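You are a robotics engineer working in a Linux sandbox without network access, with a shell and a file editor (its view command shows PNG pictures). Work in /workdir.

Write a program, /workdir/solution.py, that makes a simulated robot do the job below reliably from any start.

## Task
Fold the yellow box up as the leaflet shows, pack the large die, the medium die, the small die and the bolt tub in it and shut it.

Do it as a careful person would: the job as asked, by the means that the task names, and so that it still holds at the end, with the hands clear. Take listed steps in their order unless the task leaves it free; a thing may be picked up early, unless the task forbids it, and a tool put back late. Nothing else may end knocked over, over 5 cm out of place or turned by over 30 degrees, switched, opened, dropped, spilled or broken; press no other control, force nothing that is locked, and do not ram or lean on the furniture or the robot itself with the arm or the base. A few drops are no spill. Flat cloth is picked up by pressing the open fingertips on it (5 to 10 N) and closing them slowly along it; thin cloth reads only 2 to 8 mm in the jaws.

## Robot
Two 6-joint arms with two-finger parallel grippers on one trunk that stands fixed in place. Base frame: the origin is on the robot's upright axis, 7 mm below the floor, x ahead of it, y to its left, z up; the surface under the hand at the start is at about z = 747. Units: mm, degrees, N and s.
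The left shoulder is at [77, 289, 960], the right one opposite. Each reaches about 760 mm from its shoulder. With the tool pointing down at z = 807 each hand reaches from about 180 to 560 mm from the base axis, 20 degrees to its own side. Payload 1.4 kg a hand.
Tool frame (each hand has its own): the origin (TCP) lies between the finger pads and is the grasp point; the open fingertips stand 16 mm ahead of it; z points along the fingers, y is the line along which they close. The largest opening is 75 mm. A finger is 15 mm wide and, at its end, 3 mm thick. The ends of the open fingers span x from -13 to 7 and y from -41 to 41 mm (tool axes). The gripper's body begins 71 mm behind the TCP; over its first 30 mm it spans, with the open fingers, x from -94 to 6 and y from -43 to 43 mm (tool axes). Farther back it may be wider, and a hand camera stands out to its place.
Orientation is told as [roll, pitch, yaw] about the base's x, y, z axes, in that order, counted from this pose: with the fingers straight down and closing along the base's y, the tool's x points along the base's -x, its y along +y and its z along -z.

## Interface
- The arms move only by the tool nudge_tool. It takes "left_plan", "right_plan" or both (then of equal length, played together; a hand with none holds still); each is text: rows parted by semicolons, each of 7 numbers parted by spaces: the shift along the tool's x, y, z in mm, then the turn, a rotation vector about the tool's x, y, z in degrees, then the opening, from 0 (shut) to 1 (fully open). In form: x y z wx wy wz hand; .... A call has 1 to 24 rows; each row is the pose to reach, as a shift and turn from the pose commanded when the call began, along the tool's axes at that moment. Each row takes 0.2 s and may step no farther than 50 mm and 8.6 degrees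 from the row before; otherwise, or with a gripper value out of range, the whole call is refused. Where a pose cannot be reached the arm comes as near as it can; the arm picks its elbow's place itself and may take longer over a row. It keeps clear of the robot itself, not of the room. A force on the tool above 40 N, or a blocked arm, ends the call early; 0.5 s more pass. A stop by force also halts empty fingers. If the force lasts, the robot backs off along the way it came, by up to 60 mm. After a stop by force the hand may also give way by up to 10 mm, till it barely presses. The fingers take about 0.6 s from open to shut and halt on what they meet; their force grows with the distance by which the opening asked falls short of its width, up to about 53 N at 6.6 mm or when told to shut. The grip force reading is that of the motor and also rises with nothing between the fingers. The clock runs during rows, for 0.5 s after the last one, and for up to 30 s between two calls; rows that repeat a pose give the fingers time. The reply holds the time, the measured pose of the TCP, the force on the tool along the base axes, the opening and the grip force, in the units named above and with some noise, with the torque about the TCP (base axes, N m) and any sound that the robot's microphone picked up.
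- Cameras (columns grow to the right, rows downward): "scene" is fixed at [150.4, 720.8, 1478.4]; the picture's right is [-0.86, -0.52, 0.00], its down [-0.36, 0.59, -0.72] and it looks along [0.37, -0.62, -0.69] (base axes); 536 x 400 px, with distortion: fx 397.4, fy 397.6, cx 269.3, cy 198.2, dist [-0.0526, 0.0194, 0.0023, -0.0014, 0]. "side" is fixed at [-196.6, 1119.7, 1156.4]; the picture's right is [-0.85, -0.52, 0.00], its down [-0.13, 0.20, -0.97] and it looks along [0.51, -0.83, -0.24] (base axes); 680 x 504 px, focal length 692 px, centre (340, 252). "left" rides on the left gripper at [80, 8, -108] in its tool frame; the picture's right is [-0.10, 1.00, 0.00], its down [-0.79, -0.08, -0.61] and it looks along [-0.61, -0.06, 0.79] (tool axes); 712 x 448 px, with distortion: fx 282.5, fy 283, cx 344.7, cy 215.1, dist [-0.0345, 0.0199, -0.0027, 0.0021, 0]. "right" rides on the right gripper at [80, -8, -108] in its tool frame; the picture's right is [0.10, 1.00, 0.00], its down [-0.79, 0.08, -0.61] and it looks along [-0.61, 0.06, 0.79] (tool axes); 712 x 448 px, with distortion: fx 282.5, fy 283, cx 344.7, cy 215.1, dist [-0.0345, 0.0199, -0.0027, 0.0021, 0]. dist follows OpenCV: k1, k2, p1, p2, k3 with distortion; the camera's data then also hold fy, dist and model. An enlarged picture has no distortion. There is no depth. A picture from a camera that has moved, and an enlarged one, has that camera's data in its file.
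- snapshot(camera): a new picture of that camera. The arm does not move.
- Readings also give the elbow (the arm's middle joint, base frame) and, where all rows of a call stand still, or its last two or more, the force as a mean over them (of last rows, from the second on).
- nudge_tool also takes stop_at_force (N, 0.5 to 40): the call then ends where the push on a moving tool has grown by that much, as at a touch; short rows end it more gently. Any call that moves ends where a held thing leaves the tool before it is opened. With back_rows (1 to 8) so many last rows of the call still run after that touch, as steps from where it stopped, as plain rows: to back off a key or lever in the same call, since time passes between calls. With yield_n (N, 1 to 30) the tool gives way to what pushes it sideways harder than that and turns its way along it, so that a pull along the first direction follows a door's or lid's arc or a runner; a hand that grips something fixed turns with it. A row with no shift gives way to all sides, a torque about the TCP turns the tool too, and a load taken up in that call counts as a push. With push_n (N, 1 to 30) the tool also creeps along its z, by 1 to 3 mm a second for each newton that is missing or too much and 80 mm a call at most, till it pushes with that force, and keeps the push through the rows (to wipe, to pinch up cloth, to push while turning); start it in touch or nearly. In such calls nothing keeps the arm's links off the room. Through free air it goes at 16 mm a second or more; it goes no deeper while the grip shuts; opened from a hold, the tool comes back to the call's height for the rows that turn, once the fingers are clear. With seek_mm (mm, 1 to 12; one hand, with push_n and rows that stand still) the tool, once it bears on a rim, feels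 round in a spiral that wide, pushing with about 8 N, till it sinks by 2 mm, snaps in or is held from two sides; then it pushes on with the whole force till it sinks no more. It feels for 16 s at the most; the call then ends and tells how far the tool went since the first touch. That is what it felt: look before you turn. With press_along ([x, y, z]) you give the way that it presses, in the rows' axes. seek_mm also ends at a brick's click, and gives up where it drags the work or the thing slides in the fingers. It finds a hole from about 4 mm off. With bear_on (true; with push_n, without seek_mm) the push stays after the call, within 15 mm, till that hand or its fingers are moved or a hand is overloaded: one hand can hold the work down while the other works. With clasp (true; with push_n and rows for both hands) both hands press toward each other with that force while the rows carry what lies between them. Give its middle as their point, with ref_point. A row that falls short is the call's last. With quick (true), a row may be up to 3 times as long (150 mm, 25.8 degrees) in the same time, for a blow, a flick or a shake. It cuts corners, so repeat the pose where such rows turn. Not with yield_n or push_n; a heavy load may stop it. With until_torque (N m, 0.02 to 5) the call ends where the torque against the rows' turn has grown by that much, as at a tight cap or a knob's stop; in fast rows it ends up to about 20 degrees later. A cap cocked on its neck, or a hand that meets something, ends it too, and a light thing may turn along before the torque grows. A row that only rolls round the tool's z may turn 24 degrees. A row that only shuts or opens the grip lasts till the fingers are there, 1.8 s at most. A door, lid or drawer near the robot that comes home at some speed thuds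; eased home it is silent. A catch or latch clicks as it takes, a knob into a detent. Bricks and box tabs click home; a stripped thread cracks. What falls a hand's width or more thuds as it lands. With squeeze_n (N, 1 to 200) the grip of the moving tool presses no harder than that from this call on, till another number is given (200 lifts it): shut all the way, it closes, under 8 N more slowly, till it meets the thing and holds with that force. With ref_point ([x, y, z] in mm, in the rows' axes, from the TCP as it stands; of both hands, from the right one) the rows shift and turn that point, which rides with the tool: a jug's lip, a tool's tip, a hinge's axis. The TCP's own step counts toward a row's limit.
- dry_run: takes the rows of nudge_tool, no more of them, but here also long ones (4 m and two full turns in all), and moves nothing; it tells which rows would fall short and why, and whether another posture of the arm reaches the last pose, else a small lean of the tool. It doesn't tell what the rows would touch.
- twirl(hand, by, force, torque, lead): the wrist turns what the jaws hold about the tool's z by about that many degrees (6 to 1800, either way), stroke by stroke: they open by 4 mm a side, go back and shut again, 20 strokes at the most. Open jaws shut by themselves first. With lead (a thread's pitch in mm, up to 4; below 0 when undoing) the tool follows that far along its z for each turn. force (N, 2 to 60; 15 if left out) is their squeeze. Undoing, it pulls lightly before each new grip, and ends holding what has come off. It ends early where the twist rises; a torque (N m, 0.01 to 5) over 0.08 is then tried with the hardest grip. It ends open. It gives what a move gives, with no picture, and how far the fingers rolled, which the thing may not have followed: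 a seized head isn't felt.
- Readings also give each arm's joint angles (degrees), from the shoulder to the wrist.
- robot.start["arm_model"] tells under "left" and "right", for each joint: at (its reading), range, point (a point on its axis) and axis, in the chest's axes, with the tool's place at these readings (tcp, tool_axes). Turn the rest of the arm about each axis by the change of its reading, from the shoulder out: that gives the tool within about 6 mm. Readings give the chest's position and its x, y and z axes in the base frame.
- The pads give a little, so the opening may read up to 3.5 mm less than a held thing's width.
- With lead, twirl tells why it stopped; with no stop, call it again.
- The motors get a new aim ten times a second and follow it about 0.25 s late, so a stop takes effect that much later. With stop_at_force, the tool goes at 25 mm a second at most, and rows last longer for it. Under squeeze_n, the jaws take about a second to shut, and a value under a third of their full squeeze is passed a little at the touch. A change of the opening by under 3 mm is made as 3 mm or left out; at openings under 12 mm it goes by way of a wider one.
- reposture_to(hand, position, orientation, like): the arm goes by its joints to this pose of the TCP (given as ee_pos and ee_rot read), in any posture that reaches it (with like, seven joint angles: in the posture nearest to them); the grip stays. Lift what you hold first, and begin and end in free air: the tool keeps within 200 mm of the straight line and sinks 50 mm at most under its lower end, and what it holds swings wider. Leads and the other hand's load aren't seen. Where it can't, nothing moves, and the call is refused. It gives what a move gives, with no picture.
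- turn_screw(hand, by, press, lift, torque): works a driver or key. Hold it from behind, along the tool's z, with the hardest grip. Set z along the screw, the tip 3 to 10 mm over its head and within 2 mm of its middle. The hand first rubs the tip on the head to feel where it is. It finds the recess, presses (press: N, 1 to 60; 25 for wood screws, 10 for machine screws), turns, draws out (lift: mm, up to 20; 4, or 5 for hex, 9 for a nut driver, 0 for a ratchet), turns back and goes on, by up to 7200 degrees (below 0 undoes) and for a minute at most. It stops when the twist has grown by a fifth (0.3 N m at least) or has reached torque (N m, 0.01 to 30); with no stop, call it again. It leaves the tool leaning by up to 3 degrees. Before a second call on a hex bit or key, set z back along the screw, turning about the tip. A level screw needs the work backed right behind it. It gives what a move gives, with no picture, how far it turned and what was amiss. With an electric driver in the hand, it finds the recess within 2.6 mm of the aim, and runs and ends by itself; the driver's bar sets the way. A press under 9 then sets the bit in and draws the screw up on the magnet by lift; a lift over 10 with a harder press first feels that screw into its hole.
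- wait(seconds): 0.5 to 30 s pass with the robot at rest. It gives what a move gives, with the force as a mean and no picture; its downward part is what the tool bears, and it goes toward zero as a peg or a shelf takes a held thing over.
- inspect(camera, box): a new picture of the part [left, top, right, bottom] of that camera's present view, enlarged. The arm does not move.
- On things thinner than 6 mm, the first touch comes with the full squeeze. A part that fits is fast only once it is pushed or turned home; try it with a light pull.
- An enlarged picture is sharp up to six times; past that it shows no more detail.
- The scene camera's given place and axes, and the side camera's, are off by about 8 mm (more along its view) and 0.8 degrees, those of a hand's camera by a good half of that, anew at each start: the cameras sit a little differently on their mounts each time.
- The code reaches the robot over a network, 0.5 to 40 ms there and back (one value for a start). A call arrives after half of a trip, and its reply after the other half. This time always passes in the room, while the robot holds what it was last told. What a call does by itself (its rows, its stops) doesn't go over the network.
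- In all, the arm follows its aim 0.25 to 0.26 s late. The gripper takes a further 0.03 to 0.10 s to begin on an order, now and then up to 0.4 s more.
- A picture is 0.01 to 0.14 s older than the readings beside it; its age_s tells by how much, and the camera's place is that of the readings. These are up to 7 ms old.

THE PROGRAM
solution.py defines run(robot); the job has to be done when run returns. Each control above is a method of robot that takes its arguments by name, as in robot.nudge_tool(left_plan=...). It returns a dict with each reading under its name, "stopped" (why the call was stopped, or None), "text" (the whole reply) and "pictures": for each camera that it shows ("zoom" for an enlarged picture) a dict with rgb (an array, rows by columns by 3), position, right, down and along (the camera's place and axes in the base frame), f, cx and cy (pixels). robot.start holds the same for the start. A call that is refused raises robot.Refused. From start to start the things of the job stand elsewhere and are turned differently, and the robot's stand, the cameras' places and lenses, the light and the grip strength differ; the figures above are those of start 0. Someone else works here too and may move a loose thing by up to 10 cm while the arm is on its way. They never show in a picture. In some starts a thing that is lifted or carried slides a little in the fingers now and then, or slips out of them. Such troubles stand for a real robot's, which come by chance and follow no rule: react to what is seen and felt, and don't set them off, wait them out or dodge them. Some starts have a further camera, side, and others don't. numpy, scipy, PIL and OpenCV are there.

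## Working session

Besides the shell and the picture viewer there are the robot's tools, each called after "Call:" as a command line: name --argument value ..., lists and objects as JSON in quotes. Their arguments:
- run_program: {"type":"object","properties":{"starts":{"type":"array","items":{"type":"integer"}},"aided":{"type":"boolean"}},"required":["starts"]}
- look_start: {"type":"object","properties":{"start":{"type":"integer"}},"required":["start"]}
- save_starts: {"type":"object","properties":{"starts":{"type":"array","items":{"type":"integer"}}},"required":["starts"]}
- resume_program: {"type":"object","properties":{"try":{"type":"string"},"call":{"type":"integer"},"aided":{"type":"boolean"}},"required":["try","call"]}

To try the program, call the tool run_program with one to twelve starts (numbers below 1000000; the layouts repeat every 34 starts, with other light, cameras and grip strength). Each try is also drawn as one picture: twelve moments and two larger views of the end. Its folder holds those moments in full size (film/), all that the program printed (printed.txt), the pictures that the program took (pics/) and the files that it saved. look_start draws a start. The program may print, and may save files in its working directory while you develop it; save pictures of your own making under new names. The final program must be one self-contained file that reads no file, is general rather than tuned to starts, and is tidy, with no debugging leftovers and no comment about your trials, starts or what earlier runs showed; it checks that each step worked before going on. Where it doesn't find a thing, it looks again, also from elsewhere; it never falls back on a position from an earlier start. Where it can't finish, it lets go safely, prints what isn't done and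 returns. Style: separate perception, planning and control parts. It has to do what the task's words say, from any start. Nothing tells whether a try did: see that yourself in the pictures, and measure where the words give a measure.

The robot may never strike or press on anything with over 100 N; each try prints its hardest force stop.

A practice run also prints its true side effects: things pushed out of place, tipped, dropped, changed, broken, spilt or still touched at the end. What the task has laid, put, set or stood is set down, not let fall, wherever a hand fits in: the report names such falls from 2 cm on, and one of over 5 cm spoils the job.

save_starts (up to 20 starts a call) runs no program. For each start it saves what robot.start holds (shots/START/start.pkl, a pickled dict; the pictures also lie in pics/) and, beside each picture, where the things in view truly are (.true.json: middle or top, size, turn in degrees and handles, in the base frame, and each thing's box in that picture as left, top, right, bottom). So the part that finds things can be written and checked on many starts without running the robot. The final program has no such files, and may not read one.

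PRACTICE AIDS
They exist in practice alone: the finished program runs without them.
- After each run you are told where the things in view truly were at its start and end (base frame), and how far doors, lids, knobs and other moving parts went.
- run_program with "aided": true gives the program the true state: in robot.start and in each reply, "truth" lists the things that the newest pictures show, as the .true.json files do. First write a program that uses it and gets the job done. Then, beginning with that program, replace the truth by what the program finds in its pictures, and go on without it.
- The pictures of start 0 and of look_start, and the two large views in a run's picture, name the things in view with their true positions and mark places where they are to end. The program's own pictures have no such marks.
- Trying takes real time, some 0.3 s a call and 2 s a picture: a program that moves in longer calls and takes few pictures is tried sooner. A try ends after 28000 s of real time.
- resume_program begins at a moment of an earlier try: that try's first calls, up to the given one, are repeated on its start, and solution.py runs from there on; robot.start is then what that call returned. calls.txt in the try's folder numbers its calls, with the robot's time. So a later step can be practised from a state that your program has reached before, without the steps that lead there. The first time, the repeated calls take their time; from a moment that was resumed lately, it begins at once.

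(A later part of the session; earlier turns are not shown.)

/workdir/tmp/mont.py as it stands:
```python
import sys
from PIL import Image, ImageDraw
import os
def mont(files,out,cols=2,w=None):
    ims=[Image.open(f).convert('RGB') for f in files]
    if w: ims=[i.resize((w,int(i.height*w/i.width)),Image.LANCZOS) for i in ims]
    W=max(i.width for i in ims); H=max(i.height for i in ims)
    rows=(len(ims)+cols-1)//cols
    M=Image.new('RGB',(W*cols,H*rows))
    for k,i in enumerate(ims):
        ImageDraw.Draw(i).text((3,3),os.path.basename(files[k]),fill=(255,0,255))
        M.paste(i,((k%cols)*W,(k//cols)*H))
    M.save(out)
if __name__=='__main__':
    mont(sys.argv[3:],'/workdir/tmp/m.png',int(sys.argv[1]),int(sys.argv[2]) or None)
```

```bash
cd /workdir && cat src/percept.py src/shape.py src/ctl.py src/calib.py
```

```text
def yellow_mask(rgb):
    hsv = cv2.cvtColor(cv2.GaussianBlur(rgb, (3, 3), 0), cv2.COLOR_RGB2HSV)
    return (hsv[..., 0] >= 13) & (hsv[..., 0] <= 34) & (hsv[..., 1] > 135) & (hsv[..., 2] > 125)


def yellowness(rgb):
    a = rgb.astype(np.float32)
    return np.minimum(a[..., 0], 1.25 * a[..., 1]) - a[..., 2]


def level_pose(x, y, z, yaw):
    return pose(rot("z", yaw), (x, y, z))


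def yaw_of(T):
    return np.degrees(np.arctan2(T[1, 0], T[0, 0]))


def nudged(x):
    """Pose of a small turn (degrees) and shift (mm)."""
    return pose(from_rotvec(np.radians(x[:3])), x[3:6])


def search_blank(view, z, yaws=np.arange(-180, 180, 3.0), cell=4.0):
    """Coarse pose of the flat blank on the level z, and the share of it that shows yellow."""
    xs, ys = np.arange(-100, 1100, cell), np.arange(-550, 850, cell)
    grid = np.stack([*np.meshgrid(xs, ys), np.full((len(ys), len(xs)), z)], -1)
    pixels = view.project(grid)
    seen = sample(yellow_mask(view.rgb).astype(np.float32), pixels) * view.inside(pixels)
    seen = seen.astype(np.float32)
    radius = int(330 / cell)
    best = (-1e9, None)
    for yaw in yaws:
        shape = np.zeros((2 * radius + 1,) * 2, np.uint8)
        for panel in PANELS.values():
            corners = np.array(panel[3]) @ rot("z", yaw)[:2, :2].T / cell + radius
            cv2.fillPoly(shape, [np.round(corners * 16).astype(np.int32)], 1, shift=4)
        halo = cv2.dilate(shape, np.ones((9, 9), np.uint8))
        kernel = (2.0 * shape - halo).astype(np.float32) / shape.sum()
        score = cv2.filter2D(seen, -1, kernel, borderType=cv2.BORDER_CONSTANT)
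        row, col = np.unravel_index(score.argmax(), score.shape)
        if score[row, col] > best[0]:
            best = (score[row, col], level_pose(xs[col], ys[row], z, yaw))
    return best[1], best[0]


def match_outline(view, image, camera, points, normals, reach):
    """For points on a rim, the nearest pixels where yellow ends, the rim's normal in the picture, and which were found."""
    u = view.project(points, camera)
    along = view.project(points + 0.5 * np.cross([0, 0, 1], normals), camera) - u
    across = np.c_[along[:, 1], -along[:, 0]] / (np.linalg.norm(along, axis=1)[:, None] + 1e-9)
    across *= np.sign((across * (view.project(points + 0.5 * normals, camera) - u)).sum(1))[:, None]
    steps = np.arange(-reach - 2, reach + 2.01, 0.5)
    profile = sample(image, u[:, None] + across[:, None] * steps[None, :, None])
    drop = profile[:, :-4] - profile[:, 4:]
    k, rows = drop[:, 1:-1].argmax(1) + 1, np.arange(len(u))
    a, b, c = drop[rows, k - 1], drop[rows, k], drop[rows, k + 1]
    offset = steps[2:-2][k] + 0.5 * np.clip(0.5 * (a - c) / np.minimum(a - 2 * b + c, -1e-6), -1, 1)
    found = u + across * offset[:, None]
    strong = b > 0.18 * np.percentile(image, 97)
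    return found, across, view.inside(found, 4) & strong & (k > 1) & (k < drop.shape[1] - 2)


def solve_robust(residual, x, scale, prior, rounds=4):
    """Gauss-Newton with Cauchy weights; prior is the weight that draws each unknown to zero."""
    x = np.array(x, float)
    for _ in range(rounds):
        r = residual(x)
        J = np.array([(residual(x + 0.02 * e) - r) / 0.02 for e in np.eye(len(x))]).T
        w = 1 / (1 + (r / scale) ** 2)
        H = (J.T * w) @ J + np.diag(prior ** 2)
        x -= np.linalg.solve(H, (J.T * w) @ r + prior ** 2 * x)
    return x, H


def fit_camera_to_blank(view, camera, reaches=(30, 20, 12, 6, 3, 2), hidden=None, use=None):
    """Refines the camera's pose in the box frame on the flat blank's outline. Gives pose, inlier count, information."""
    image = yellowness(view.rgb)
    use = np.ones(len(EDGE_POINT), bool) if use is None else use
    points, normals = EDGE_POINT[use], EDGE_NORMAL[use]
    for reach in reaches:
        found, across, ok = match_outline(view, image, camera, points, normals, reach)
        if hidden is not None:
            ok &= sample(hidden, found) < 0.5
        if ok.sum() < 20:
            return camera, 0, np.zeros((6, 6))

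        def residual(x):
            return ((view.project(points[ok], camera @ nudged(x)) - found[ok]) * across[ok]).sum(1)
        x, H = solve_robust(residual, np.zeros(6), reach / 6, np.array([2, 2, 2, 0.4, 0.4, 0.4]) * reach / 30)
        inliers = int((np.abs(residual(x)) < 0.6).sum())
        camera = camera @ nudged(x)
    return camera, inliers, H


def find_fingertips(view):
    """Pixels of the two open fingertips in a hand camera's enlarged picture, or None."""
    value = cv2.GaussianBlur(view.rgb.max(2).astype(np.float32), (0, 0), 0.8)
    low, high = np.percentile(value, [4, 80])
    if high < 1.8 * low + 15:
        return None
    _, labels = cv2.connectedComponents((value < 0.55 * low + 0.45 * high).astype(np.uint8))
    tips = []
    for column in (0.1, 0.92):
        label = labels[-3, int(column * view.width)]
        if label == 0:
            return None
        rows, cols = np.nonzero(labels == label)
        top = rows <= rows.min() + 3
        tips.append((cols[top].mean(), rows.min() - 0.5))
    return np.array(tips)
from scipy.spatial import cKDTree

TRUNK_FRONT, TRUNK_TOP = 183.0, 858.0
FINGER_SECTIONS = ((14.5, -6, 3), (3, -15, 4.5), (-9, -26, 6.5), (-23, -43, 12), (-37, -64, 18), (-52, -90, 24))


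def hand_balls(opening, hand):
    """The gripper as balls (x, y, z, radius) in the tool frame."""
    fingers = [(x, s * (opening + thick) / 2, z, thick / 2) for s in (-1, 1) for z, back, thick in FINGER_SECTIONS
               for x in np.linspace(6 - thick / 2, back + thick / 2, 2 + int(-back / 20))]
    body = [(x, y, -72, 13) for x in (-83, -58, -32, -6) for y in (-28, 0, 28)]
    motor = [(-43, 0, z, 28) for z in (-100, -125, -150, -175)]
    camera = [(80, 8 if hand == "left" else -8, -120, 17)] + [(x, 0, -125, 8) for x in (0, 25, 50)]
    return np.array(fingers + body + motor + camera, float)


def arm_balls(arm, q, opening, T=None):
    """Centres and radii of the balls of gripper, wrist and forearm, by the motor angles; T is the true tool pose."""
    chain = arm.chain
    F = chain.frames(q)
    elbow, wrist, swivel = (turned(F[i][..., :3, :3], chain.points[i]) + F[i][..., :3, 3] for i in (2, 3, 4))
    hand = hand_balls(opening, arm.hand)
    T = (F[-1] @ chain.tool if T is None else T)[..., None, :, :]
    links = [swivel, (swivel + wrist) / 2, wrist] + [wrist + (elbow - wrist) * s for s in np.linspace(0.15, 1, 7)]
    centres = np.concatenate([turned(T[..., :3, :3], hand[:, :3]) + T[..., :3, 3], np.stack(links, -2)], -2)
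    return centres, np.r_[hand[:, 3], 47, 44, 55, [45] * 7]


def trunk_clearance(balls):
    centres, radii = balls
    return (np.maximum(centres[..., 0] - TRUNK_FRONT, centres[..., 2] - TRUNK_TOP) - radii).min(-1)


def clearance(balls, others):
    """Least gap between each posture's balls and one set of other balls."""
    (a, ra), (b, rb) = balls, others
    squared = (a * a).sum(-1)[..., None] - 2 * a @ b.T + (b * b).sum(-1)
    return ((np.sqrt(np.abs(squared)) - rb).min(-1) - ra).min(-1)


def panel_points(step=5.0):
    """Points that cover each panel of the flat blank."""
    points = {}
    for name, (_, _, _, outline) in PANELS.items():
        outline = np.array(outline, np.float32)
        xs, ys = (np.linspace(a, b, int((b - a) / step) + 2) for a, b in zip(outline.min(0), outline.max(0)))
        points[name] = np.array([(x, y, CARD / 2) for x in xs for y in ys
                                 if cv2.pointPolygonTest(outline, (float(x), float(y)), True) > -1])
    return points


PANEL_POINTS = panel_points()


def box_points(B, folds, without=()):
    poses = panel_poses(folds)
    return np.vstack([apply(B @ poses[name], points) for name, points in PANEL_POINTS.items() if name not in without])


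def all_attitudes():
    """Tool orientations, upright or tilted up to 40 degrees any way, and their tilts."""
    tilts = [(0, 0)] + [(tilt, way) for tilt in (10, 20, 30, 40) for way in range(0, 360, 30)]
    R = [rot([-sind(way), cosd(way), 0], tilt) @ rot("z", heading) @ TOOL_DOWN
         for tilt, way in tilts for heading in range(0, 360, 15)]
    return np.array(R), np.repeat([tilt for tilt, _ in tilts], 24)


ATTITUDES, TILTS = all_attitudes()


def poses_of(R, tips, tip=(0, 0, 16)):
    """Stacks of tool poses from orientations and places of the fingertips."""
    p = np.asarray(tips) - turned(R, tip)
    T = np.tile(np.eye(4), p.shape[:-1] + (1, 1))
    T[..., :3, :3], T[..., :3, 3] = R, p
    return T


def choose(arm, paths, opening, cost, obstacles, other=None, margin=8.0):
    """Of several paths (a stack of tool poses each), the best that is in reach and clear: its index and cost."""
    q = arm.angles(paths)
    cost = cost + (np.maximum(14 - arm.slack(q).min(1), 0) / 6) ** 4
    cost += (np.maximum(60 - q[..., 2].min(1), 0) / 20) ** 2
    order = np.argsort(cost)[:400]
    centres, radii = arm_balls(arm, q[order], opening, paths[order])
    gaps = (cKDTree(obstacles).query(centres, distance_upper_bound=80)[0] - radii).min((1, 2))
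    cost = cost[order] + 8 * (np.maximum(margin - gaps, 0) / margin) ** 2
    balls = arm_balls(arm, q[order], opening)
    cost += (np.maximum(24 - trunk_clearance(balls).min(1), 0) / 10) ** 4
    if other is not None:
        cost += (np.maximum(60 - clearance(balls, other).min(1), 0) / 20) ** 4
    return order[cost.argmin()], cost.min()
import re

FRICTION_LAG = np.array([0.42, 1.45, 0.9, 1.35, 0.95, 1.05])
STIFFNESS = np.array([75.0, 75.0, 75.0, 13.0, 13.0, 10.0])
WRIST_DELAY = np.array([0, 0, 0, 0.45, 0.45, 0.45])
TIP = np.array([0.0, 0.0, 16.0])
JAWS = 75.0


class Unreachable(Exception):
    pass


class Step:
    """A waypoint: tool pose, jaw width (None keeps it), and the force (N) and torque (N m) that the fingertips exert."""

    def __init__(self, T, width=None, force=(0, 0, 0), torque=(0, 0, 0), speed=None, at=TIP):
        torque = torque + np.cross(T[:3, :3] @ (at - TIP) / 1000, force)
        self.T, self.width, self.load, self.speed = T, width, np.r_[force, torque].astype(float), speed


class Arm:
    """One arm: its calibration, where it is, and where it has been told to be."""

    def __init__(self, start, hand):
        self.hand = hand
        self.chain = Chain(start, hand)
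        self.chain.low[2] = 21.0
        self.offset = np.zeros(6)
        self.base, self.flange = np.eye(4), np.eye(4)
        self.mount = self.stated_mount = inv(read_pose(start, hand)) @ View(start["pictures"][hand]).pose
        self.lag, self.bias, self.lead = FRICTION_LAG.copy(), np.zeros(6), np.zeros(6)
        self.grip, self.load = 1.0, np.zeros(6)
        self.read(start)
        self.q_aim, self.q_cmd, self.anchored = self.q.copy(), None, False

    def read(self, reply):
        self.q = self.chain.ik(read_pose(reply, self.hand))
        self.opening = reply[self.hand + "_opening"]

    def pose_at(self, q):
        return self.base @ self.chain.fk(q + self.offset) @ self.flange

    @property
    def pose(self):
        return self.pose_at(self.q)

    @property
    def aim(self):
        return self.pose_at(self.q_aim)

    def angles(self, T):
        """Motor angles for true tool poses."""
        return self.chain.ik(inv(self.base) @ T @ inv(self.flange)) - self.offset

    def slack(self, q):
        """Degrees left to the nearest joint limit."""
        return np.minimum(q - self.chain.low, self.chain.high - q).min(-1)

    def solve(self, T, q=None, margin=2.5):
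        """Motor angles within the limits for a true tool pose, and by how much they miss it."""
        q = np.clip(self.angles(T), self.chain.low + margin, self.chain.high - margin)
        distance, angle = gap(self.pose_at(q), T)
        return q, distance + 3 * angle

    def give(self, q, load):
        """How far (degrees) the soft joints give way under a load at the fingertips."""
        T, J = self.chain.fk_jacobian(q)
        torque = load[3:] + np.cross(T[:3, :3] @ TIP / 1000, load[:3])
        return np.degrees((J[:3].T @ load[:3] / 1000 + J[3:].T @ torque) / STIFFNESS)

    def command(self, q, load, ahead):
        """The motor command that, friction and load allowed for, takes the arm on to q."""
        self.lead = np.clip(self.lead + (q - self.q_aim) / 0.15, -1, 1)
        self.q_aim, self.load = q, load
        q = q + ahead + self.bias + self.lag * self.lead + self.give(q, load)
        return np.clip(q, self.chain.low + 0.3, self.chain.high - 0.3)


class Rig:
    """Both arms, moved together along paths of true tool poses."""

    def __init__(self, robot):
        self.robot = robot
        self.left, self.right = self.arms = Arm(robot.start, "left"), Arm(robot.start, "right")
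        self.sounds = []

    def take(self, reply):
        for arm in self.arms:
            arm.read(reply)
        self.reply = reply
        return reply

    def anchor(self, arm, q=None):
        """Commands an absolute pose, so that the command is known exactly."""
        q = arm.q if q is None else q
        T = arm.chain.fk(q)
        angles = Rotation.from_matrix(T[:3, :3] @ TOOL_DOWN).as_euler("xyz", degrees=True)
        self.take(self.robot.reposture_to(hand=arm.hand, position=[float(v) for v in T[:3, 3]],
                                          orientation=[float(v) for v in angles]))
        arm.q_cmd, arm.q_aim, arm.lead, arm.anchored = q.copy(), arm.q.copy(), np.zeros(6), True

    def send(self, rows, **options):
        """Plays rows of (motor command, opening) for each arm. The jaws' slip alarm is passed over."""
        rows = {arm: list(steps) for arm, steps in rows.items()}
        while any(rows.values()):
            origins = {arm: arm.chain.fk(arm.q_cmd) for arm in rows}
            plans, played = {arm: [] for arm in rows}, []
            previous = {arm: arm.q_cmd for arm in rows}
            for k in range(len(next(iter(rows.values())))):
                gaps = [gap(arm.chain.fk(previous[arm]), arm.chain.fk(steps[k][0])) for arm, steps in rows.items()]
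                parts = int(max(max(d / 45, a / 8) for d, a in gaps)) + 1
                if len(played) + parts > 24:
                    break
                played += [k] * parts
                for arm, steps in rows.items():
                    for i in range(1, parts + 1):
                        D = inv(origins[arm]) @ arm.chain.fk(previous[arm] + (steps[k][0] - previous[arm]) * i / parts)
                        numbers = [*D[:3, 3], *np.degrees(rotvec(D[:3, :3])), steps[k][1]]
                        plans[arm].append(" ".join("%.3f" % v for v in numbers))
                    previous[arm] = steps[k][0]
            reply = self.take(self.robot.nudge_tool(**{arm.hand + "_plan": ";".join(p) for arm, p in plans.items()}, **options))
            short = [k + ": " + str(v) for k, v in reply.items() if "out of reach" in k]
            stopped = reply["stopped"] or ""
            row = re.search(r"row (\d+)", stopped)
            last = played[min(int(row.group(1)), len(played)) - 1] if row else played[-1]
            for arm, steps in rows.items():
                arm.q_cmd, arm.grip = steps[last]
                if stopped or short:
                    arm.q_cmd, arm.anchored = arm.q.copy(), False
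            if short or (stopped and "left the tool" not in stopped):
                for arm in rows:
                    arm.q_aim, arm.load = arm.q.copy(), np.zeros(6)
                raise Unreachable(stopped + str(short))
            rows = {arm: steps[last + (not stopped):] for arm, steps in rows.items()}
        return True

    def go(self, paths, speed=100.0, **options):
        """Moves each arm through its waypoints; the arms reach waypoints of the same number together."""
        paths = {arm: [s if isinstance(s, Step) else Step(s) for s in (path if isinstance(path, list) else [path])]
                 for arm, path in paths.items()}
        targets = {arm: [] for arm in paths}
        last = {arm: (arm.aim, arm.q_aim, arm.grip, arm.load) for arm in paths}
        for k in range(max(map(len, paths.values()))):
            goals = {arm: path[min(k, len(path) - 1)] for arm, path in paths.items()}
            gaps = [(*gap(last[arm][0], goal.T), np.linalg.norm((goal.load - last[arm][3])[:3])) for arm, goal in goals.items()]
            pace = min(goal.speed or speed for goal in goals.values())
            swing = max(np.abs(arm.solve(goal.T)[0] - last[arm][1])[:4].max() for arm, goal in goals.items())
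            count = int(np.ceil(max(max(d / min(0.2 * pace, 32), max(a, swing) / min(0.06 * pace, 6.5), f / 4, 0.1) for d, a, f in gaps)))
            for arm, goal in goals.items():
                T, q, grip, load = last[arm]
                new_grip = grip if goal.width is None else float(np.clip(goal.width / JAWS, 0, 1))
                for s in np.arange(1, count + 1) / count:
                    q, miss = arm.solve(blend(T, goal.T, s), q)
                    if miss > 6:
                        raise Unreachable(f"{arm.hand} hand misses {goal.T[:3, 3].round()} by {miss:.0f} at {q.round()}")
                    targets[arm].append((q, grip + s * (new_grip - grip), load + s * (goal.load - load)))
                last[arm] = (goal.T, q, new_grip, goal.load)
        return self.play(targets, **options)

    def play(self, targets, **options):
        """Plays rows of (motor angles, opening, load), with the sluggish wrist joints led a little."""
        rows = {}
        for arm, steps in targets.items():
            steps = steps + steps[-1:]
            angles = np.array([arm.q_aim] + [step[0] for step in steps + steps[-1:]])
            ahead = (angles[2:] - angles[:-2]) / 2 * WRIST_DELAY
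            rows[arm] = [(arm.command(q, load, lead), grip) for (q, grip, load), lead in zip(steps, ahead)]
        return self.send(rows, **options)

    def settle(self, *arms, tolerance=1.2, rounds=4):
        """Corrects what friction has left between the arms' aims and their readings."""
        for _ in range(rounds):
            rows = {}
            for arm in arms:
                distance, angle = gap(arm.pose @ pose(p=TIP), arm.aim @ pose(p=TIP))
                if distance > tolerance or angle > 0.8 * tolerance:
                    error = arm.q_aim - arm.q
                    lead = np.where(np.abs(error) > [0.08, 0.1, 0.12, 0.2, 0.2, 0.4], np.sign(error), 0)
                    pull = (arm.q_cmd - arm.q) * lead
                    step = 0.75 * error * np.abs(lead) + lead * np.maximum(0.72 * arm.lag - pull, 0)
                    arm.lead = np.where(lead == 0, arm.lead, lead)
                    rows[arm] = [(np.clip(arm.q_cmd + step, arm.chain.low + 0.3, arm.chain.high - 0.3), arm.grip)] * 2
            if not rows:
                return
            self.send(rows)

    def set_grip(self, grips, **options):
        self.send({arm: [(arm.q_cmd, grip)] for arm, grip in grips.items()}, **options)

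    def look(self, arm):
        """The hand camera's view, with the camera where the calibration puts it."""
        view = View(self.robot.snapshot(camera=arm.hand)["pictures"][arm.hand])
        arm.q = arm.chain.ik(view.pose @ inv(arm.stated_mount))
        view.pose = arm.pose @ arm.mount
        return view
FINGERTIP_MARKS = np.array([[5.3, -38.7, 15.5], [5.3, 38.7, 15.5]])


def calibrate_mount(rig, arm):
    """Finds where the hand camera sits, from where it sees the open fingertips."""
    view = View(rig.robot.inspect(camera=arm.hand, box=[230, 140, 460, 285])["pictures"]["zoom"])
    tips = find_fingertips(view)
    if tips is None:
        return False
    marks = FINGERTIP_MARKS + np.outer([-1, 1], [0, (arm.opening - 75) / 2, 0])

    def residual(x):
        return (view.project(marks, pose(p=x) @ arm.mount) - tips).ravel()
    shift, _ = solve_robust(residual, np.zeros(3), 50.0, np.full(3, 0.1))
    print(arm.hand, "mount", shift.round(1), residual(shift).round(1))
    if np.abs(residual(shift)).max() > 5 or np.linalg.norm(shift) > 14:
        return False
    arm.mount = pose(p=shift) @ arm.mount
    return True


def calibrate_arms(sightings, box):
    """Fits the arms' joint offsets and the box's pose to sightings (arm, motor angles, camera in the box frame)."""
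    arms = list(dict.fromkeys(s[0] for s in sightings))
    spread = np.r_[[50, 50, 50, 10], np.tile([0.8, 1, 1, 2.5, 2.5, 2.5, 3, 3, 3, 0.4, 0.4, 0.4, 1.5, 1.5, 1.5], len(arms))]

    def unpack(x):
        B = level_pose(*(box[:3, 3] + x[:3]), yaw_of(box) + x[3])
        return B, {arm: (v[:6], pose(p=v[6:9]), nudged(v[9:])) for arm, v in zip(arms, x[4:].reshape(len(arms), -1))}

    def residual(x):
        B, models = unpack(x)
        out = []
        for arm, q, camera in sightings:
            offset, base, flange = models[arm]
            D = inv(B @ camera @ inv(arm.mount)) @ base @ arm.chain.fk(q + offset) @ flange
            out.append(np.r_[D[:3, 3] / 1.5, np.degrees(rotvec(D[:3, :3])) / 0.35])
        return np.concatenate(out)
    x, _ = solve_robust(residual, np.zeros(len(spread)), 100.0, 1 / spread, 2)
    x, _ = solve_robust(residual, x, 2.0, 1 / spread, 3)
    B, models = unpack(x)
    for arm in arms:
        arm.offset, arm.base, arm.flange = models[arm]
    return B, residual(x).reshape(-1, 6)
```

```bash
cd /workdir && cat tmp/f1.py; cat tmp/dev.py tmp/state.py tmp/build.py tmp/last.sh
```

```text
def hinge_frame(B,name,along=0,folds={}):
    parent,pt,ax,_=PANELS[name]
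    P=B@panel_poses(folds)[parent]
    h=np.array([*ax,0.]); up=np.array([0,0,1.]); out=np.cross(up,h)
    p=np.array([*pt,1.5])+np.abs(h)*along
    return P@pose(np.array([out,-h,up]).T,p)   # x out, z up, folding turns about -y
def hand_at(H,p,lean,flip,tip=(0,0,16),beta=0):
    """tip: (x, outward, z) in hand"""
    c=np.array([np.cos(np.radians(lean)),0,np.sin(np.radians(lean))]); z=rot(c,beta)@np.array([c[2],0,-c[0]]); y=flip*c
    R=np.array([np.cross(y,z),y,z]).T
    return H@pose(R,np.array([p[0],0,p[1]])-R@np.array([tip[0],tip[1]*flip,tip[2]]))
def un(phi):
    c,s=np.cos(np.radians(phi)),np.sin(np.radians(phi)); return np.array([c,s]),np.array([-s,c])
def two_point(H,L,phi,lean,s,flip,press=3,extra=0):
    u,n=un(phi); E=L*u-1.5*n; r=np.radians(phi-lean)
    w=min(75,(3+s*np.cos(r))/np.sin(r)+extra)
    return Step(hand_at(H,E,lean,flip,(0,w/2,16-s)),w if w>4 else 0,force=(0,0,-press))
def face(H,d,phi,flip,width=None,press=3,beta=0):
    u,n=un(phi); return Step(hand_at(H,d*u,phi-90,flip,beta=beta),width,force=(0,0,-press))
def rep(R,rig,B,H,tag,pic=True,**k):
    a=k.pop('arm',rig.left); T=inv(H)@a.pose; A=inv(H)@a.aim
    print(tag,'tip',apply(T,TIP),'dev',apply(T,TIP)-apply(A,TIP),'op',a.opening,'ff',rig.reply[a.hand+'_finger_force'],'F',H[:3,:3].T@np.array(rig.reply[a.hand+'_wrist_force']),end=' ')
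    return shot(R,B,'',at=k.get('at',(-70,0,30)),size=k.get('size',100))
NAMES={'left side':'near_side','right side':'far_side','left front ear':'near_front_ear','left back ear':'near_back_ear','right front ear':'far_front_ear','right back ear':'far_back_ear','front wall':'front','wall top':'top','inner wall':'inner','back wall':'back','lid':'lid','left lid wing':'near_wing','right lid wing':'far_wing','lid flap':'flap'}
SHORT={'near_side':'ns','far_side':'fs','near_front_ear':'nfe','near_back_ear':'nbe','far_front_ear':'ffe','far_back_ear':'fbe','near_wing':'nw','far_wing':'fw'}
class X: pass
def see(tag=None,cam='scene',zoom=None):
    r=X.R.snapshot(camera=cam) if zoom is None else X.R.inspect(camera=cam,box=zoom)
    T={t['name'].replace('yellow box ',''):t for t in r.get('truth',[])}
    if 'yellow box' in T: KEEP['B']=KEEP['M']@true_box(T)
    F=KEEP['F']=dict(KEEP.get('F',{}))
    for n,t in T.items():
        if 'now' in t: F[NAMES.get(n,n)]=t['now']
    B=KEEP['B']; X.T=T
    if tag is not None: print(tag,'#%d'%X.R.ncalls(),'box %.0f %.0f yaw %.1f'%(B[0,3],B[1,3],yaw_of(B)),'tilt',T.get('yellow box',{}).get('tilt'),' '.join('%s=%.0f'%(SHORT.get(n,n),v) for n,v in F.items() if abs(v)>1.5))
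    return B,F
def pic(tag,at=(0,0,30),size=150,cam='side'):
    v=View(dict(X.R.start['pictures'][cam],rgb=np.zeros((4,4,3),np.uint8)))
    p=apply(KEEP['B'],at); u=v.project(p); w=size*v.f[0]/np.linalg.norm(p-v.pose[:3,3])
    return see(tag,cam,[int(u[0]-w),int(u[1]-w*.75),int(u[0]+w),int(u[1]+w*.75)])
def st(a,H=None):
    H=KEEP['B'] if H is None else H
    T=inv(H)@a.pose; A=inv(H)@a.aim; r=X.rig.reply
    return '%s tip %s dev %s op %.1f ff %.0f F %s'%(a.hand[0],apply(T,TIP),apply(T,TIP)-apply(A,TIP),a.opening,r[a.hand+'_finger_force'],H[:3,:3].T@np.array(r[a.hand+'_wrist_force']))
def begin(robot):
    X.R=Rec(robot); X.rig,k=load_state(X.R,BLOB); return X.rig,X.rig.left,X.rig.right
def up(a,h=60): return pose(p=(0,0,h))@a.aim
def best_flip(a,fn):
    c=[]
    for f in(1,-1):
        T=fn(f); q=a.q_aim.copy()
        for _ in range(3): q,m=a.solve(T,q)
        c.append((m+abs(q[5])/100,f))
    return min(c)[1]

def lean_of(a,H):
    T=inv(H)@a.pose; return np.degrees(np.arctan2(T[0,2],-T[2,2]))
def pinch_lift(a,name,L,along,f,inner=14,roll=21,press=20,squeeze=10):
    rig=X.rig; B,F=KEEP['B'],KEEP['F']; H=hinge_frame(B,name,along,F); phi=F.get(name,0)
    w=min(75,L+inner+8); lean=-np.degrees(3/w)-0.6
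    P=lambda z,lean,w,force=0,width=None:Step(hand_at(H,(-inner,z),lean,f,(0,-w/2,16)),width,force=(0,0,-force))
    if apply(inv(H)@a.aim,TIP)[2]>45 or abs(apply(inv(H)@a.aim,TIP)[1])>20: rig.go({a:[up(a,30),P(50,lean,w,0,w)]},150)
    rig.go({a:P(8+L*np.sin(np.radians(phi)),lean,w,0,w)},80,squeeze_n=200); rig.settle(a,tolerance=2)
    rig.go({a:[P(1.5,lean,w),P(1.5,lean,w,press)]},25)
    def level(need):
        nonlocal lean
        for _ in range(3):
            drop=-a.opening*np.sin(np.radians(lean_of(a,H)))
            if drop>need or phi>5: break
            lean-=1+np.degrees((need-drop)/w); rig.go({a:P(1.5,lean,w,press)},60)
        return drop
    d0=level(2.5)
    rig.go({a:[P(1.5,lean,w-k,press,0) for k in np.linspace(1,6,9)]},60,squeeze_n=squeeze)
    w=a.opening; d1=level(2.0)
    print(' ',name,'drop %.1f %.1f lean %.1f'%(d0,d1,lean),st(a,H))
    if w>25: rig.go({a:[P(1.5,roll,w,press)]},110); see('  rolled op %.0f'%a.opening)
    rig.go({a:P(1.5,roll/2,w,press/3)},80); rig.go({a:[P(1.5,roll/2,w+k,0,w+k) for k in (5,10,15)]+[P(25,0,w+15)]},80,squeeze_n=200); see('  lifted')

def two_point(H,L,phi,lean,s,flip,press=3,extra=0,beta=0,rise=0,speed=None):
    u,n=un(phi); E=L*u-1.5*n; r=np.radians(phi-lean)
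    w=min(75-extra,(3+s*np.cos(r))/np.sin(r)); s-=6*abs(np.sin(np.radians(beta)))
    return Step(pose(p=rise*H[:3,2])@hand_at(H,E-s*un(lean+90)[0]-w/2*un(lean)[0],lean,flip,beta=beta),w+extra if w+extra>3.5 else 0,force=(0,0,-press),speed=speed)
class Hold:
    def __init__(s,a,H,L,f,beta,phi):
        T=inv(H)@a.pose; p=apply(T,TIP); s.a,s.L,s.f,s.beta,s.phi=a,L,f,beta,phi
        s.d=p[2]/np.sin(np.radians(phi)); s.H=H@pose(p=(p[0]-s.d*np.cos(np.radians(phi)),p[1],0))
        s.s=L-s.d+6*abs(np.sin(np.radians(beta)))
    def at(s,phi,press=3,rise=0):
        q=face(s.H,s.d,phi,s.f,press=press,beta=s.beta); q.T=pose(p=(0,0,rise))@q.T; return q
    def turn(s,phi,speed=100,press=3):
        X.rig.go({s.a:[s.at(p,press) for p in np.linspace(s.phi,phi,int(abs(phi-s.phi)/12)+2)[1:]]},speed,squeeze_n=200); s.phi=phi
    def carry(s,H):
        A=s.at(s.phi,0,8); s.H=H
        X.rig.go({s.a:[A,s.at(s.phi,0,8)]},70,squeeze_n=200); X.rig.settle(s.a,tolerance=3); q=s.at(s.phi,1); q.speed=30; X.rig.go({s.a:q})
    def let_go(s,rest):
        lean=s.phi-90; rest=min(rest,s.phi-1)
        P=lambda p,**k:two_point(s.H,s.L,p,lean,s.s,s.f,beta=s.beta,press=0,**k)
        X.rig.go({s.a:[P(p,rise=(s.phi-p)/8,extra=10) for p in np.linspace(s.phi,rest,4)[1:]]+[P(rest,extra=20,rise=(s.phi-rest)/8),P(rest,extra=20,rise=s.s+12)]},80); see('  let go')
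def grip_panel(a,name,L,along,f,s,lean=0,beta=0):
    rig=X.rig; B,F=KEEP['B'],KEEP['F']; H=hinge_frame(B,name,along,F); phi=F[name]
    s=min(s,(L*np.sin(np.radians(phi))-2.5)/np.cos(np.radians(lean)))
    P=lambda p,**k:two_point(H,L,p,lean,s,f,beta=beta,**k)
    rig.go({a:P(phi,extra=16,press=0,rise=s+8)},120,squeeze_n=200); rig.settle(a,tolerance=2)
    rig.go({a:[P(phi,extra=14,press=0,rise=6),P(phi,extra=14,press=1,speed=20)]},50)
    path=[P(phi,extra=9),P(phi,extra=4),P(phi)]+[P(p) for p in phi+(90+lean-phi)*np.linspace(0,1,int((90+lean-phi)/4)+2)[1:]**1.4]+[P(90+lean)]*2
    widths=[q.width for q in path]
    for q,w in zip(path[3:],widths[2:]): q.width=w
    rig.go({a:path},60,squeeze_n=28)
    h=Hold(a,H,L,f,beta,90+lean); see('  gripped s=%.0f/%.0f '%(s,h.s)+st(a,H)); return h
def raise_panel(a,name,L,along,f,inner=14,need=13):
    for k in range(5):
        phi=KEEP['F'].get(name,0)
        if L*np.sin(np.radians(phi))>need: return
        pinch_lift(a,name,L,along,f,inner,roll=26 if phi<4 else 30)
    raise RuntimeError('no lift')

def cosd(a): return np.cos(np.radians(a))
def sind(a): return np.sin(np.radians(a))
def sweep(a,name,L,along,f,goal,lean=35,beta=0,press=22):
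    rig=X.rig; B,F=KEEP['B'],KEEP['F']; H=hinge_frame(B,name,along,F); phi=F[name]
    d=min(L+4,75-L*cosd(phi)-11)
    def width(phi,l):
        if phi<=90+l: return d*cosd(l)+L*cosd(phi-l)+1.5
        return d*cosd(l)-(d*sind(l)*sind(phi-90-l)-1.5)/cosd(phi-90-l)
    def P(l,w,z=1.5,force=press,**k): return Step(hand_at(H,(-d,z+6*abs(sind(beta))),l,f,(0,-w/2,16),beta),w,force=(0,0,-force),**k)
    rig.go({a:[up(a,10),P(2,75,L+15,0)]},150,squeeze_n=200); rig.settle(a,tolerance=2)
    rig.go({a:[P(2,75,10,0),P(2,75,1.5,0,speed=25),P(2,75,speed=25)]},70); print('  pinned d=%.0f'%d,st(a,H))
    path=[P(l,min(75,width(p,l))) for p,l in zip(np.linspace(phi,90+lean,9),np.linspace(2,lean,9))]
    path+=[P(lean,max(0,width(p,lean)-1)) for p in np.linspace(90+lean,goal,7)[1:]]
    rig.go({a:path},60); pic('  swept '+st(a,H),size=170)
    rig.go({a:path[::-2]+[P(2,75,1.5,0),P(2,75,L+15,0)]},80); see('  done')

def other_of(a): return X.rig.arms[a is X.rig.left]
def balls_now(a): return arm_balls(a,a.q_aim,a.grip*75)
def travel(a,T,width=None,height=110):
    rig=X.rig; z=KEEP['B'][2,3]+height
    lift=lambda T:pose(p=(0,0,max(0,z-apply(T,TIP)[2])))@T
    rig.go({a:lift(a.aim)},150)
    q0=a.q_aim.copy(); q1,m=a.solve(lift(T)); g0=a.grip; g1=g0 if width is None else width/75
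    n=int(np.max(np.abs(q1-q0)/[3.5,4,4,6,6,7]))+2
    rig.play({a:[(q0+(q1-q0)*s,g0+(g1-g0)*s,np.zeros(6)) for s in np.arange(1,n+1)/n]},squeeze_n=200)
    if not a.anchored: rig.anchor(a,q1)
def raised(without=()):
    p=box_points(KEEP['B'],KEEP['F'],without); return p[p[:,2]>KEEP['B'][2,3]+8]
def pin(a,p,away=None,force=22):
    rig=X.rig; B=KEEP['B']; tip=apply(B,(*p,3))
    paths=poses_of(ATTITUDES[:,None],tip+np.array([[0,0,0],[0,0,100.]]))
    cost=TILTS/40
    if away is not None: cost=cost-3*ATTITUDES[:,:,2]@(B[:3,:3]@-np.array([*away,0.]))
    k,c=choose(a,paths,0,cost,raised()); T=paths[k,0]; T=pose(p=(0,0,6*abs(T[2,0])))@T
    travel(a,T,0); rig.go({a:pose(p=(0,0,15))@T},120); rig.settle(a,tolerance=3)
    rig.go({a:[Step(T),Step(T,force=(0,0,-force))]},25); print('  pin cost %.1f tilt %d'%(c,TILTS[k]),st(a))
def unpin(a): X.rig.go({a:[Step(a.aim),up(a,100)]},120)
def ear_paths(name,angles,radius=40,height=30):
    B,F=KEEP['B'],KEEP['F']; side=PANELS[name][0]; sx=np.sign(PANELS[side][1][0]); sy=np.sign(PANELS[name][1][1])
    hb=hand_balls(0,'left'); hb=hb[hb[:,2]>-1]; rel=turned(ATTITUDES[:,None],hb[:,:3]-TIP)
    out=[]
    for phi in angles:
        P=B@panel_poses({**F,name:phi})[name]; n=P[:3,2]
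        c=apply(P,(sx*(86.5+height),sy*(68.1+radius),0))
        out.append(poses_of(ATTITUDES,c-n*(rel@n+hb[:,3]).max(1)[:,None]))
    return np.stack(out,1)
def push_ear(a,name,goal):
    rig=X.rig; B,F=KEEP['B'],KEEP['F']; phi=F.get(name,0)
    angles=np.linspace(phi-14,goal,10); paths=ear_paths(name,angles)
    hb=hand_balls(0,'left'); hb=hb[(hb[:,2]>-10)]; 
    dig=0
    for j in range(0,10,3):
        P=inv(B@panel_poses({**F,name:angles[j]})[name])@paths[:,j]
        dig=np.maximum(dig,(turned(P[:,None,:3,:3],hb[:,:3])[...,2]+P[:,None,2,3]+hb[:,3]).max(1))
    k,c=choose(a,paths[:,::3],0,TILTS/30+dig/12,raised((name,)),balls_now(other_of(a)),14); path=list(paths[k])
    print('  ear cost %.1f tilt %d dig %.0f'%(c,TILTS[k],dig[k]))
    travel(a,path[0],0); rig.go({a:pose(p=(0,0,30))@path[0]},120); rig.settle(a,tolerance=3)
    rig.go({a:path},60); pic('  pushed '+st(a),size=170)
    rig.go({a:path[-2:-5:-1]+[pose(p=(0,0,50))@path[-5]]},80); see('  done')

def arc_step(H,f,rad,phi,lean,w,beta=0,radial=0,down=0,tang=0,z=0,x=0,**k):
    u,n=un(phi); p=rad*u-1.5*n; F=-radial*u+tang*n
    return Step(hand_at(H,(p[0]+x,p[1]+z+6*abs(sind(beta))),lean,f,(0,w/2 if w else -2.5,16),beta),w,force=H[:3,:3]@[F[0],0,F[1]-down],**k)
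def lift_edge(a,name,L,along,f,goal=75,lean=-15,beta=0,w=75,push=12):
    rig=X.rig; H=hinge_frame(KEEP['B'],name,along)
    P=lambda rad,phi,**k:arc_step(H,f,rad,phi,lean,w,beta,**k)
    travel(a,P(L+8,0).T,w)
    rig.go({a:P(L+8,0,z=9)},100); rig.settle(a,tolerance=2)
    rig.go({a:[P(L+8,0,z=-1.5),P(L+8,0,down=6,z=-1.5),P(L,0,radial=push,down=6,z=-1.5),P(L,0,radial=push,down=12,z=-1.5)]},25)
    path=[P(L,0,radial=push,down=3)]+[P(L,p,radial=push*max(.3,1-p/70),tang=p*3/L) for p in np.linspace(10,goal,6)]
    rig.go({a:path},50); see('  lifted '+st(a,H))
    rig.go({a:[P(L,goal*.7),P(L,goal*.4),P(L,goal*.4,x=6),P(L,goal*.4,x=6,z=40)]},60); see('  done')
def push_over(a,name,L,along,f,goal,lean=-10,beta=0,k=3.0,extra=0):
    rig=X.rig; H=hinge_frame(KEEP['B'],name,along); r=L-13; phi=KEEP['F'][name]
    P=lambda rad,phi,**k:arc_step(H,f,rad,phi,lean,0,beta,**k)
    dz=-min(16,L*sind(phi)-3)
    travel(a,P(L,phi,x=12).T,0,70); rig.go({a:P(L,phi,x=12,z=5)},100); rig.settle(a,tolerance=3)
    path=[P(L,phi,x=12,z=dz)]+[P(L,p,z=dz,tang=k*(p-phi)/L) for p in np.arange(phi,80,15)]
    path+=[P(r,p,tang=min(k*p,2.4*k*(p-phi))/r+extra*np.clip((p-130)/15,0,1)) for p in np.linspace(max(90,phi),goal,6)]
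    rig.go({a:path},50); pic('  folded '+st(a,H),at=(*PANELS[name][1],30))
    rig.go({a:[P(r,p) for p in np.linspace(goal,goal*.55-15,5)]},60); rig.go({a:up(a,40)}); see('  done')
def roll_front(a,f,along=0):
    rig=X.rig; H=hinge_frame(KEEP['B'],'front',along); F=KEEP['F']
    def point(fa,b,r): return 48.1*un(fa)[0]+6.8*un(fa+b/2)[0]+r*un(fa+b)[0]-1.5*un(fa+b)[1]
    def P(p,lean,w,force=(0,0),**k): return Step(hand_at(H,p,lean,f,(0,-w/2-1,16)),w,force=H[:3,:3]@[force[0],0,force[1]],at=np.array([0,-f*(w/2+1),16]),**k)
    a0,b0=F['front'],F['top']+F['inner']; r=30
    show=lambda t:pic(t+' '+st(a,H),at=(0,-70,30),size=120)
    return H,point,P,show

def ear_paths(name,angles,radius=44,height=11):
    B,F=KEEP['B'],KEEP['F']; side=PANELS[name][0]; sx=np.sign(PANELS[side][1][0]); sy=np.sign(PANELS[name][1][1])
    hb=hand_balls(0,'left'); hb=hb[hb[:,2]>-30]
    R0=np.concatenate([ATTITUDES[TILTS<=30]]*3); spin=np.repeat([0,.4,.8],len(R0)//3); tilt=np.tile(TILTS[TILTS<=30],3)
    out=[]; high=[]
    for phi in angles:
        R=np.array([rot('z',sx*sy*(phi-30)*s) for s in (0,.4,.8)]).repeat(len(R0)//3,0)@R0
        P=B@panel_poses({**F,name:phi})[name]; n=P[:3,2]; e=P[:3,1]
        rel=turned(R[:,None],hb[:,:3]-TIP); depth=rel@n+hb[:,3]; w=np.exp((depth-depth.max(1)[:,None])/1.5); w/=w.sum(1)[:,None]
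        c=apply(P,(sx*(86.5+height),sy*(68.1+radius),0))
        touch=(rel*w[...,None]).sum(1)
        out.append(poses_of(R,c-n*depth.max(1)[:,None]-e*(touch@e)[:,None])); high.append(touch[:,2])
    return np.stack(out,1),np.stack(high,1),tilt,spin
def push_ear(a,name,goal):
    rig=X.rig; B,F=KEEP['B'],KEEP['F']; phi=F.get(name,0)
    angles=np.linspace(phi-14,goal,13); paths,high,tilt,spin=ear_paths(name,angles)
    early=high[:,(angles>5)&(angles<60)].mean(1)
    k,c=choose(a,paths[:,::3],0,tilt/30+early/5+high.mean(1)/20+spin,raised((name,)),balls_now(other_of(a)),10); path=list(paths[k])
    print('  ear cost %.1f tilt %d spin %.1f high'%(c,tilt[k],spin[k]),high[k].round())
    travel(a,path[0],0); rig.go({a:pose(p=(0,0,45))@path[0]},120); rig.settle(a,tolerance=3)
    rig.go({a:path},60); pic('  pushed '+st(a),size=170)
    rig.go({a:path[-2:-6:-1]+[pose(p=(0,0,60))@path[-6]]},80); see('  done')

def lift_edge(a,name,L,along,f,goal=75,lean=-6,beta=0,w=72,push=12):
    rig=X.rig; H=hinge_frame(KEEP['B'],name,along)
    P=lambda rad,phi,**k:arc_step(H,f,rad,phi,lean,w,beta,**k)
    travel(a,P(L+8,0).T,w)
    rig.go({a:P(L+8,0,z=9)},100); rig.settle(a,tolerance=2,rounds=2)
    rig.go({a:[P(L+8,0,z=-1.5),P(L+8,0,down=7,z=-1.5)]},25)
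    rig.go({a:[P(L-1,0,radial=3,down=7,z=-1.5),P(L,0,radial=push,down=7,z=-1.5),P(L,0,radial=push,down=15,z=-1.5)]},20)
    path=[P(L,0,radial=push),P(L,8,radial=push,speed=25)]+[P(L,p,radial=push*max(.3,1-p/70),tang=p*3/L) for p in np.linspace(16,goal,6)]
    rig.go({a:path},50); see('  lifted '+st(a,H))
    rig.go({a:[P(L,goal*.7),P(L,goal*.4),P(L,goal*.4,x=6),P(L,goal*.4,x=6,z=40)]},60); see('  done')
import pickle
np.set_printoptions(precision=1,suppress=True,linewidth=200)
class Rec:
    def __init__(s,robot): s.r=robot; s.n0=0; s.start=robot.start; s.Refused=robot.Refused; s.log=[('start',{},s.strip(robot.start))]
    def strip(s,r):
        d={k:v for k,v in r.items() if k not in('pictures','text')}
        d['pictures']={c:{k:v for k,v in p.items() if k!='rgb'} for c,p in r.get('pictures',{}).items()}
        return d
    def __getattr__(s,n):
        f=getattr(s.r,n)
        def g(**k):
            s.log.append((n,k,{})); r=f(**k); s.log[-1]=(n,k,s.strip(r))
            for key in r:
                if key not in KNOWN and n not in('snapshot','inspect') and not key.startswith(('left_','right_')) and 'joints allow' not in key: print('  [%d]'%s.ncalls(),key,r[key])
            return r
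        return g
    def ncalls(s): return s.n0+sum(1 for l in s.log if l[0] not in('note','start'))
    def note(s,**k): s.log.append(('note',k,None))
    def save(s): pickle.dump(s.log,open('log.pkl','wb')); pickle.dump(STATES,open('states.pkl','wb'))
KNOWN={'stopped','text','t','chest position','chest axes','truth','pictures'}
import base64,zlib
def dump_state(rig,**k):
    pickle.dump(([dict(a.__dict__,chain=None) for a in rig.arms],k),open('state_%d.pkl'%rig.robot.ncalls(),'wb')); print('STATE at call',rig.robot.ncalls())
import copy
STATES={}; KEEP={}
_send=Rig.send
def _send2(self,*a,**k):
    r=_send(self,*a,**k)
    if hasattr(self.robot,'ncalls'): STATES[self.robot.ncalls()]=copy.deepcopy(([dict(a.__dict__,chain=None) for a in self.arms],dict(KEEP)))
    return r
Rig.send=_send2
def load_state(R,blob):
    st0,(arms,k),n=pickle.loads(zlib.decompress(base64.b64decode(blob)))
    now=R.start; R.start=st0; R.n0=n
    for h in('left','right','scene'): st0['pictures'][h]['rgb']=np.zeros((4,4,3),np.uint8)
    rig=Rig(R)
    for a,d in zip(rig.arms,arms): d.pop('chain'); d.pop('lag'); a.__dict__.update(d)
    KEEP.update(k); rig.reply=now
    return rig,k
def tip_pose(B,p,R,tip=TIP):
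    Rw=B[:3,:3]@R@TOOL_DOWN
    return pose(Rw,apply(B,p)-Rw@np.asarray(tip,float))
def tr(R,tag='',cam='scene',zoom=None):
    r=R.snapshot(camera=cam) if zoom is None else R.inspect(camera=cam,box=zoom)
    T={t['name'].replace('yellow box ',''):t for t in r.get('truth',[])}
    b=T.get('yellow box',{})
    print(tag,'#%d'%R.ncalls(),b.get('centre'),b.get('yaw'),b.get('tilt'),{''.join(w[0] for w in n.split()):t['now'] for n,t in T.items() if 'now' in t and abs(t['now'])>0.5})
    return T
def shot(R,B,tag,cam='side',at=(0,0,30),size=200):
    v=View(R.start['pictures'][cam]) if 'rgb' in R.start['pictures'][cam] else View(dict(R.start['pictures'][cam],rgb=np.zeros((4,4,3),np.uint8)))
    p=apply(B,at); u=v.project(p); w=size*v.f[0]/np.linalg.norm(p-v.pose[:3,3])
    return tr(R,tag,cam,[int(u[0]-w),int(u[1]-w*.75),int(u[0]+w),int(u[1]+w*.75)])
def where(rig,B,tag=''):
    print(tag,*['%s tip %s dev %s op %.0f'%(a.hand[0],apply(inv(B)@a.pose,TIP).round(1),(apply(inv(B)@a.pose,TIP)-apply(inv(B)@a.aim,TIP)).round(1),a.opening) for a in rig.arms])
HINGE={'left side':(-86.5,0),'right side':(86.5,0),'front wall':(0,-71.5),'back wall':(0,71.5)}
def true_box(T):
    b=T['yellow box']; c=np.array(b['centre'],float); yaw=b['yaw']
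    a=[(np.array(HINGE[n]),np.array(T[n]['pivot'][:2])-c[:2]) for n in HINGE if n in T]
    if len(a)>1:
        A=np.array([x[0] for x in a]); P=np.array([x[1] for x in a]); A=np.vstack([A,[0,0]]); P=np.vstack([P,[0,0]])
        Am,Pm=A.mean(0),P.mean(0); H=(A-Am).T@(P-Pm); y2=np.degrees(np.arctan2(H[0,1]-H[1,0],H[0,0]+H[1,1]))
        yaw=np.clip(y2,yaw-.5,yaw+.5) if abs(y2-yaw)<5 else yaw
        c[:2]+=Pm-rot('z',yaw)[:2,:2]@Am
    return level_pose(c[0],c[1],c[2]-1.5,yaw)
"""build.py exp.py [run call]: concatenates src + dev + experiment, embedding a saved state."""
import sys,pickle,base64,zlib,glob,os
os.chdir('/workdir')
parts=open('src/ORDER').read().split()
s=''.join(open(f'src/{p}.py').read()+'\n\n' for p in parts)+open('tmp/dev.py').read()+open('tmp/state.py').read()
if len(sys.argv)>2:
    d=glob.glob(f'runs/{sys.argv[2]}_*')[0]; n=int(sys.argv[3]); seed=d.split('start')[-1].split('_')[0]
    st=[pickle.load(open(f,'rb'))[0][2] for f in sorted(glob.glob(f'runs/*_start{seed}/log.pkl')+glob.glob(f'runs/*_start{seed}_*/log.pkl'))]
    st=[x for x in st if x.get('t')==0][0]
    if os.path.exists(f'{d}/state_{n}.pkl'): S=pickle.load(open(f'{d}/state_{n}.pkl','rb'))
    else:
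        A=pickle.load(open(f'{d}/states.pkl','rb')); S=A[max(k for k in A if k<=n)]
    s+='BLOB=%r\n'%base64.b64encode(zlib.compress(pickle.dumps((st,S,n))))
import re
e=re.sub(r"^exec_(\w+)$",lambda m:open("tmp/"+m.group(1)+".py").read(),open("tmp/"+sys.argv[1]).read(),flags=re.M)
open("solution.py","w").write(s+e)
compile(open('solution.py').read(),'s','exec')
#!/bin/bash
# montage of the zoom pictures of the newest run: last.sh cols width [sed range]
cd /workdir/runs/$(ls /workdir/runs | sort -n | tail -1)
python3 -c "from PIL import Image;Image.new(\"L\",(8,8)).save(\"/workdir/tmp/m.png\")"; python3 /workdir/tmp/mont.py 2>/dev/null $1 $2 $(ls pics/*zoom.png | tail -n $3)
```

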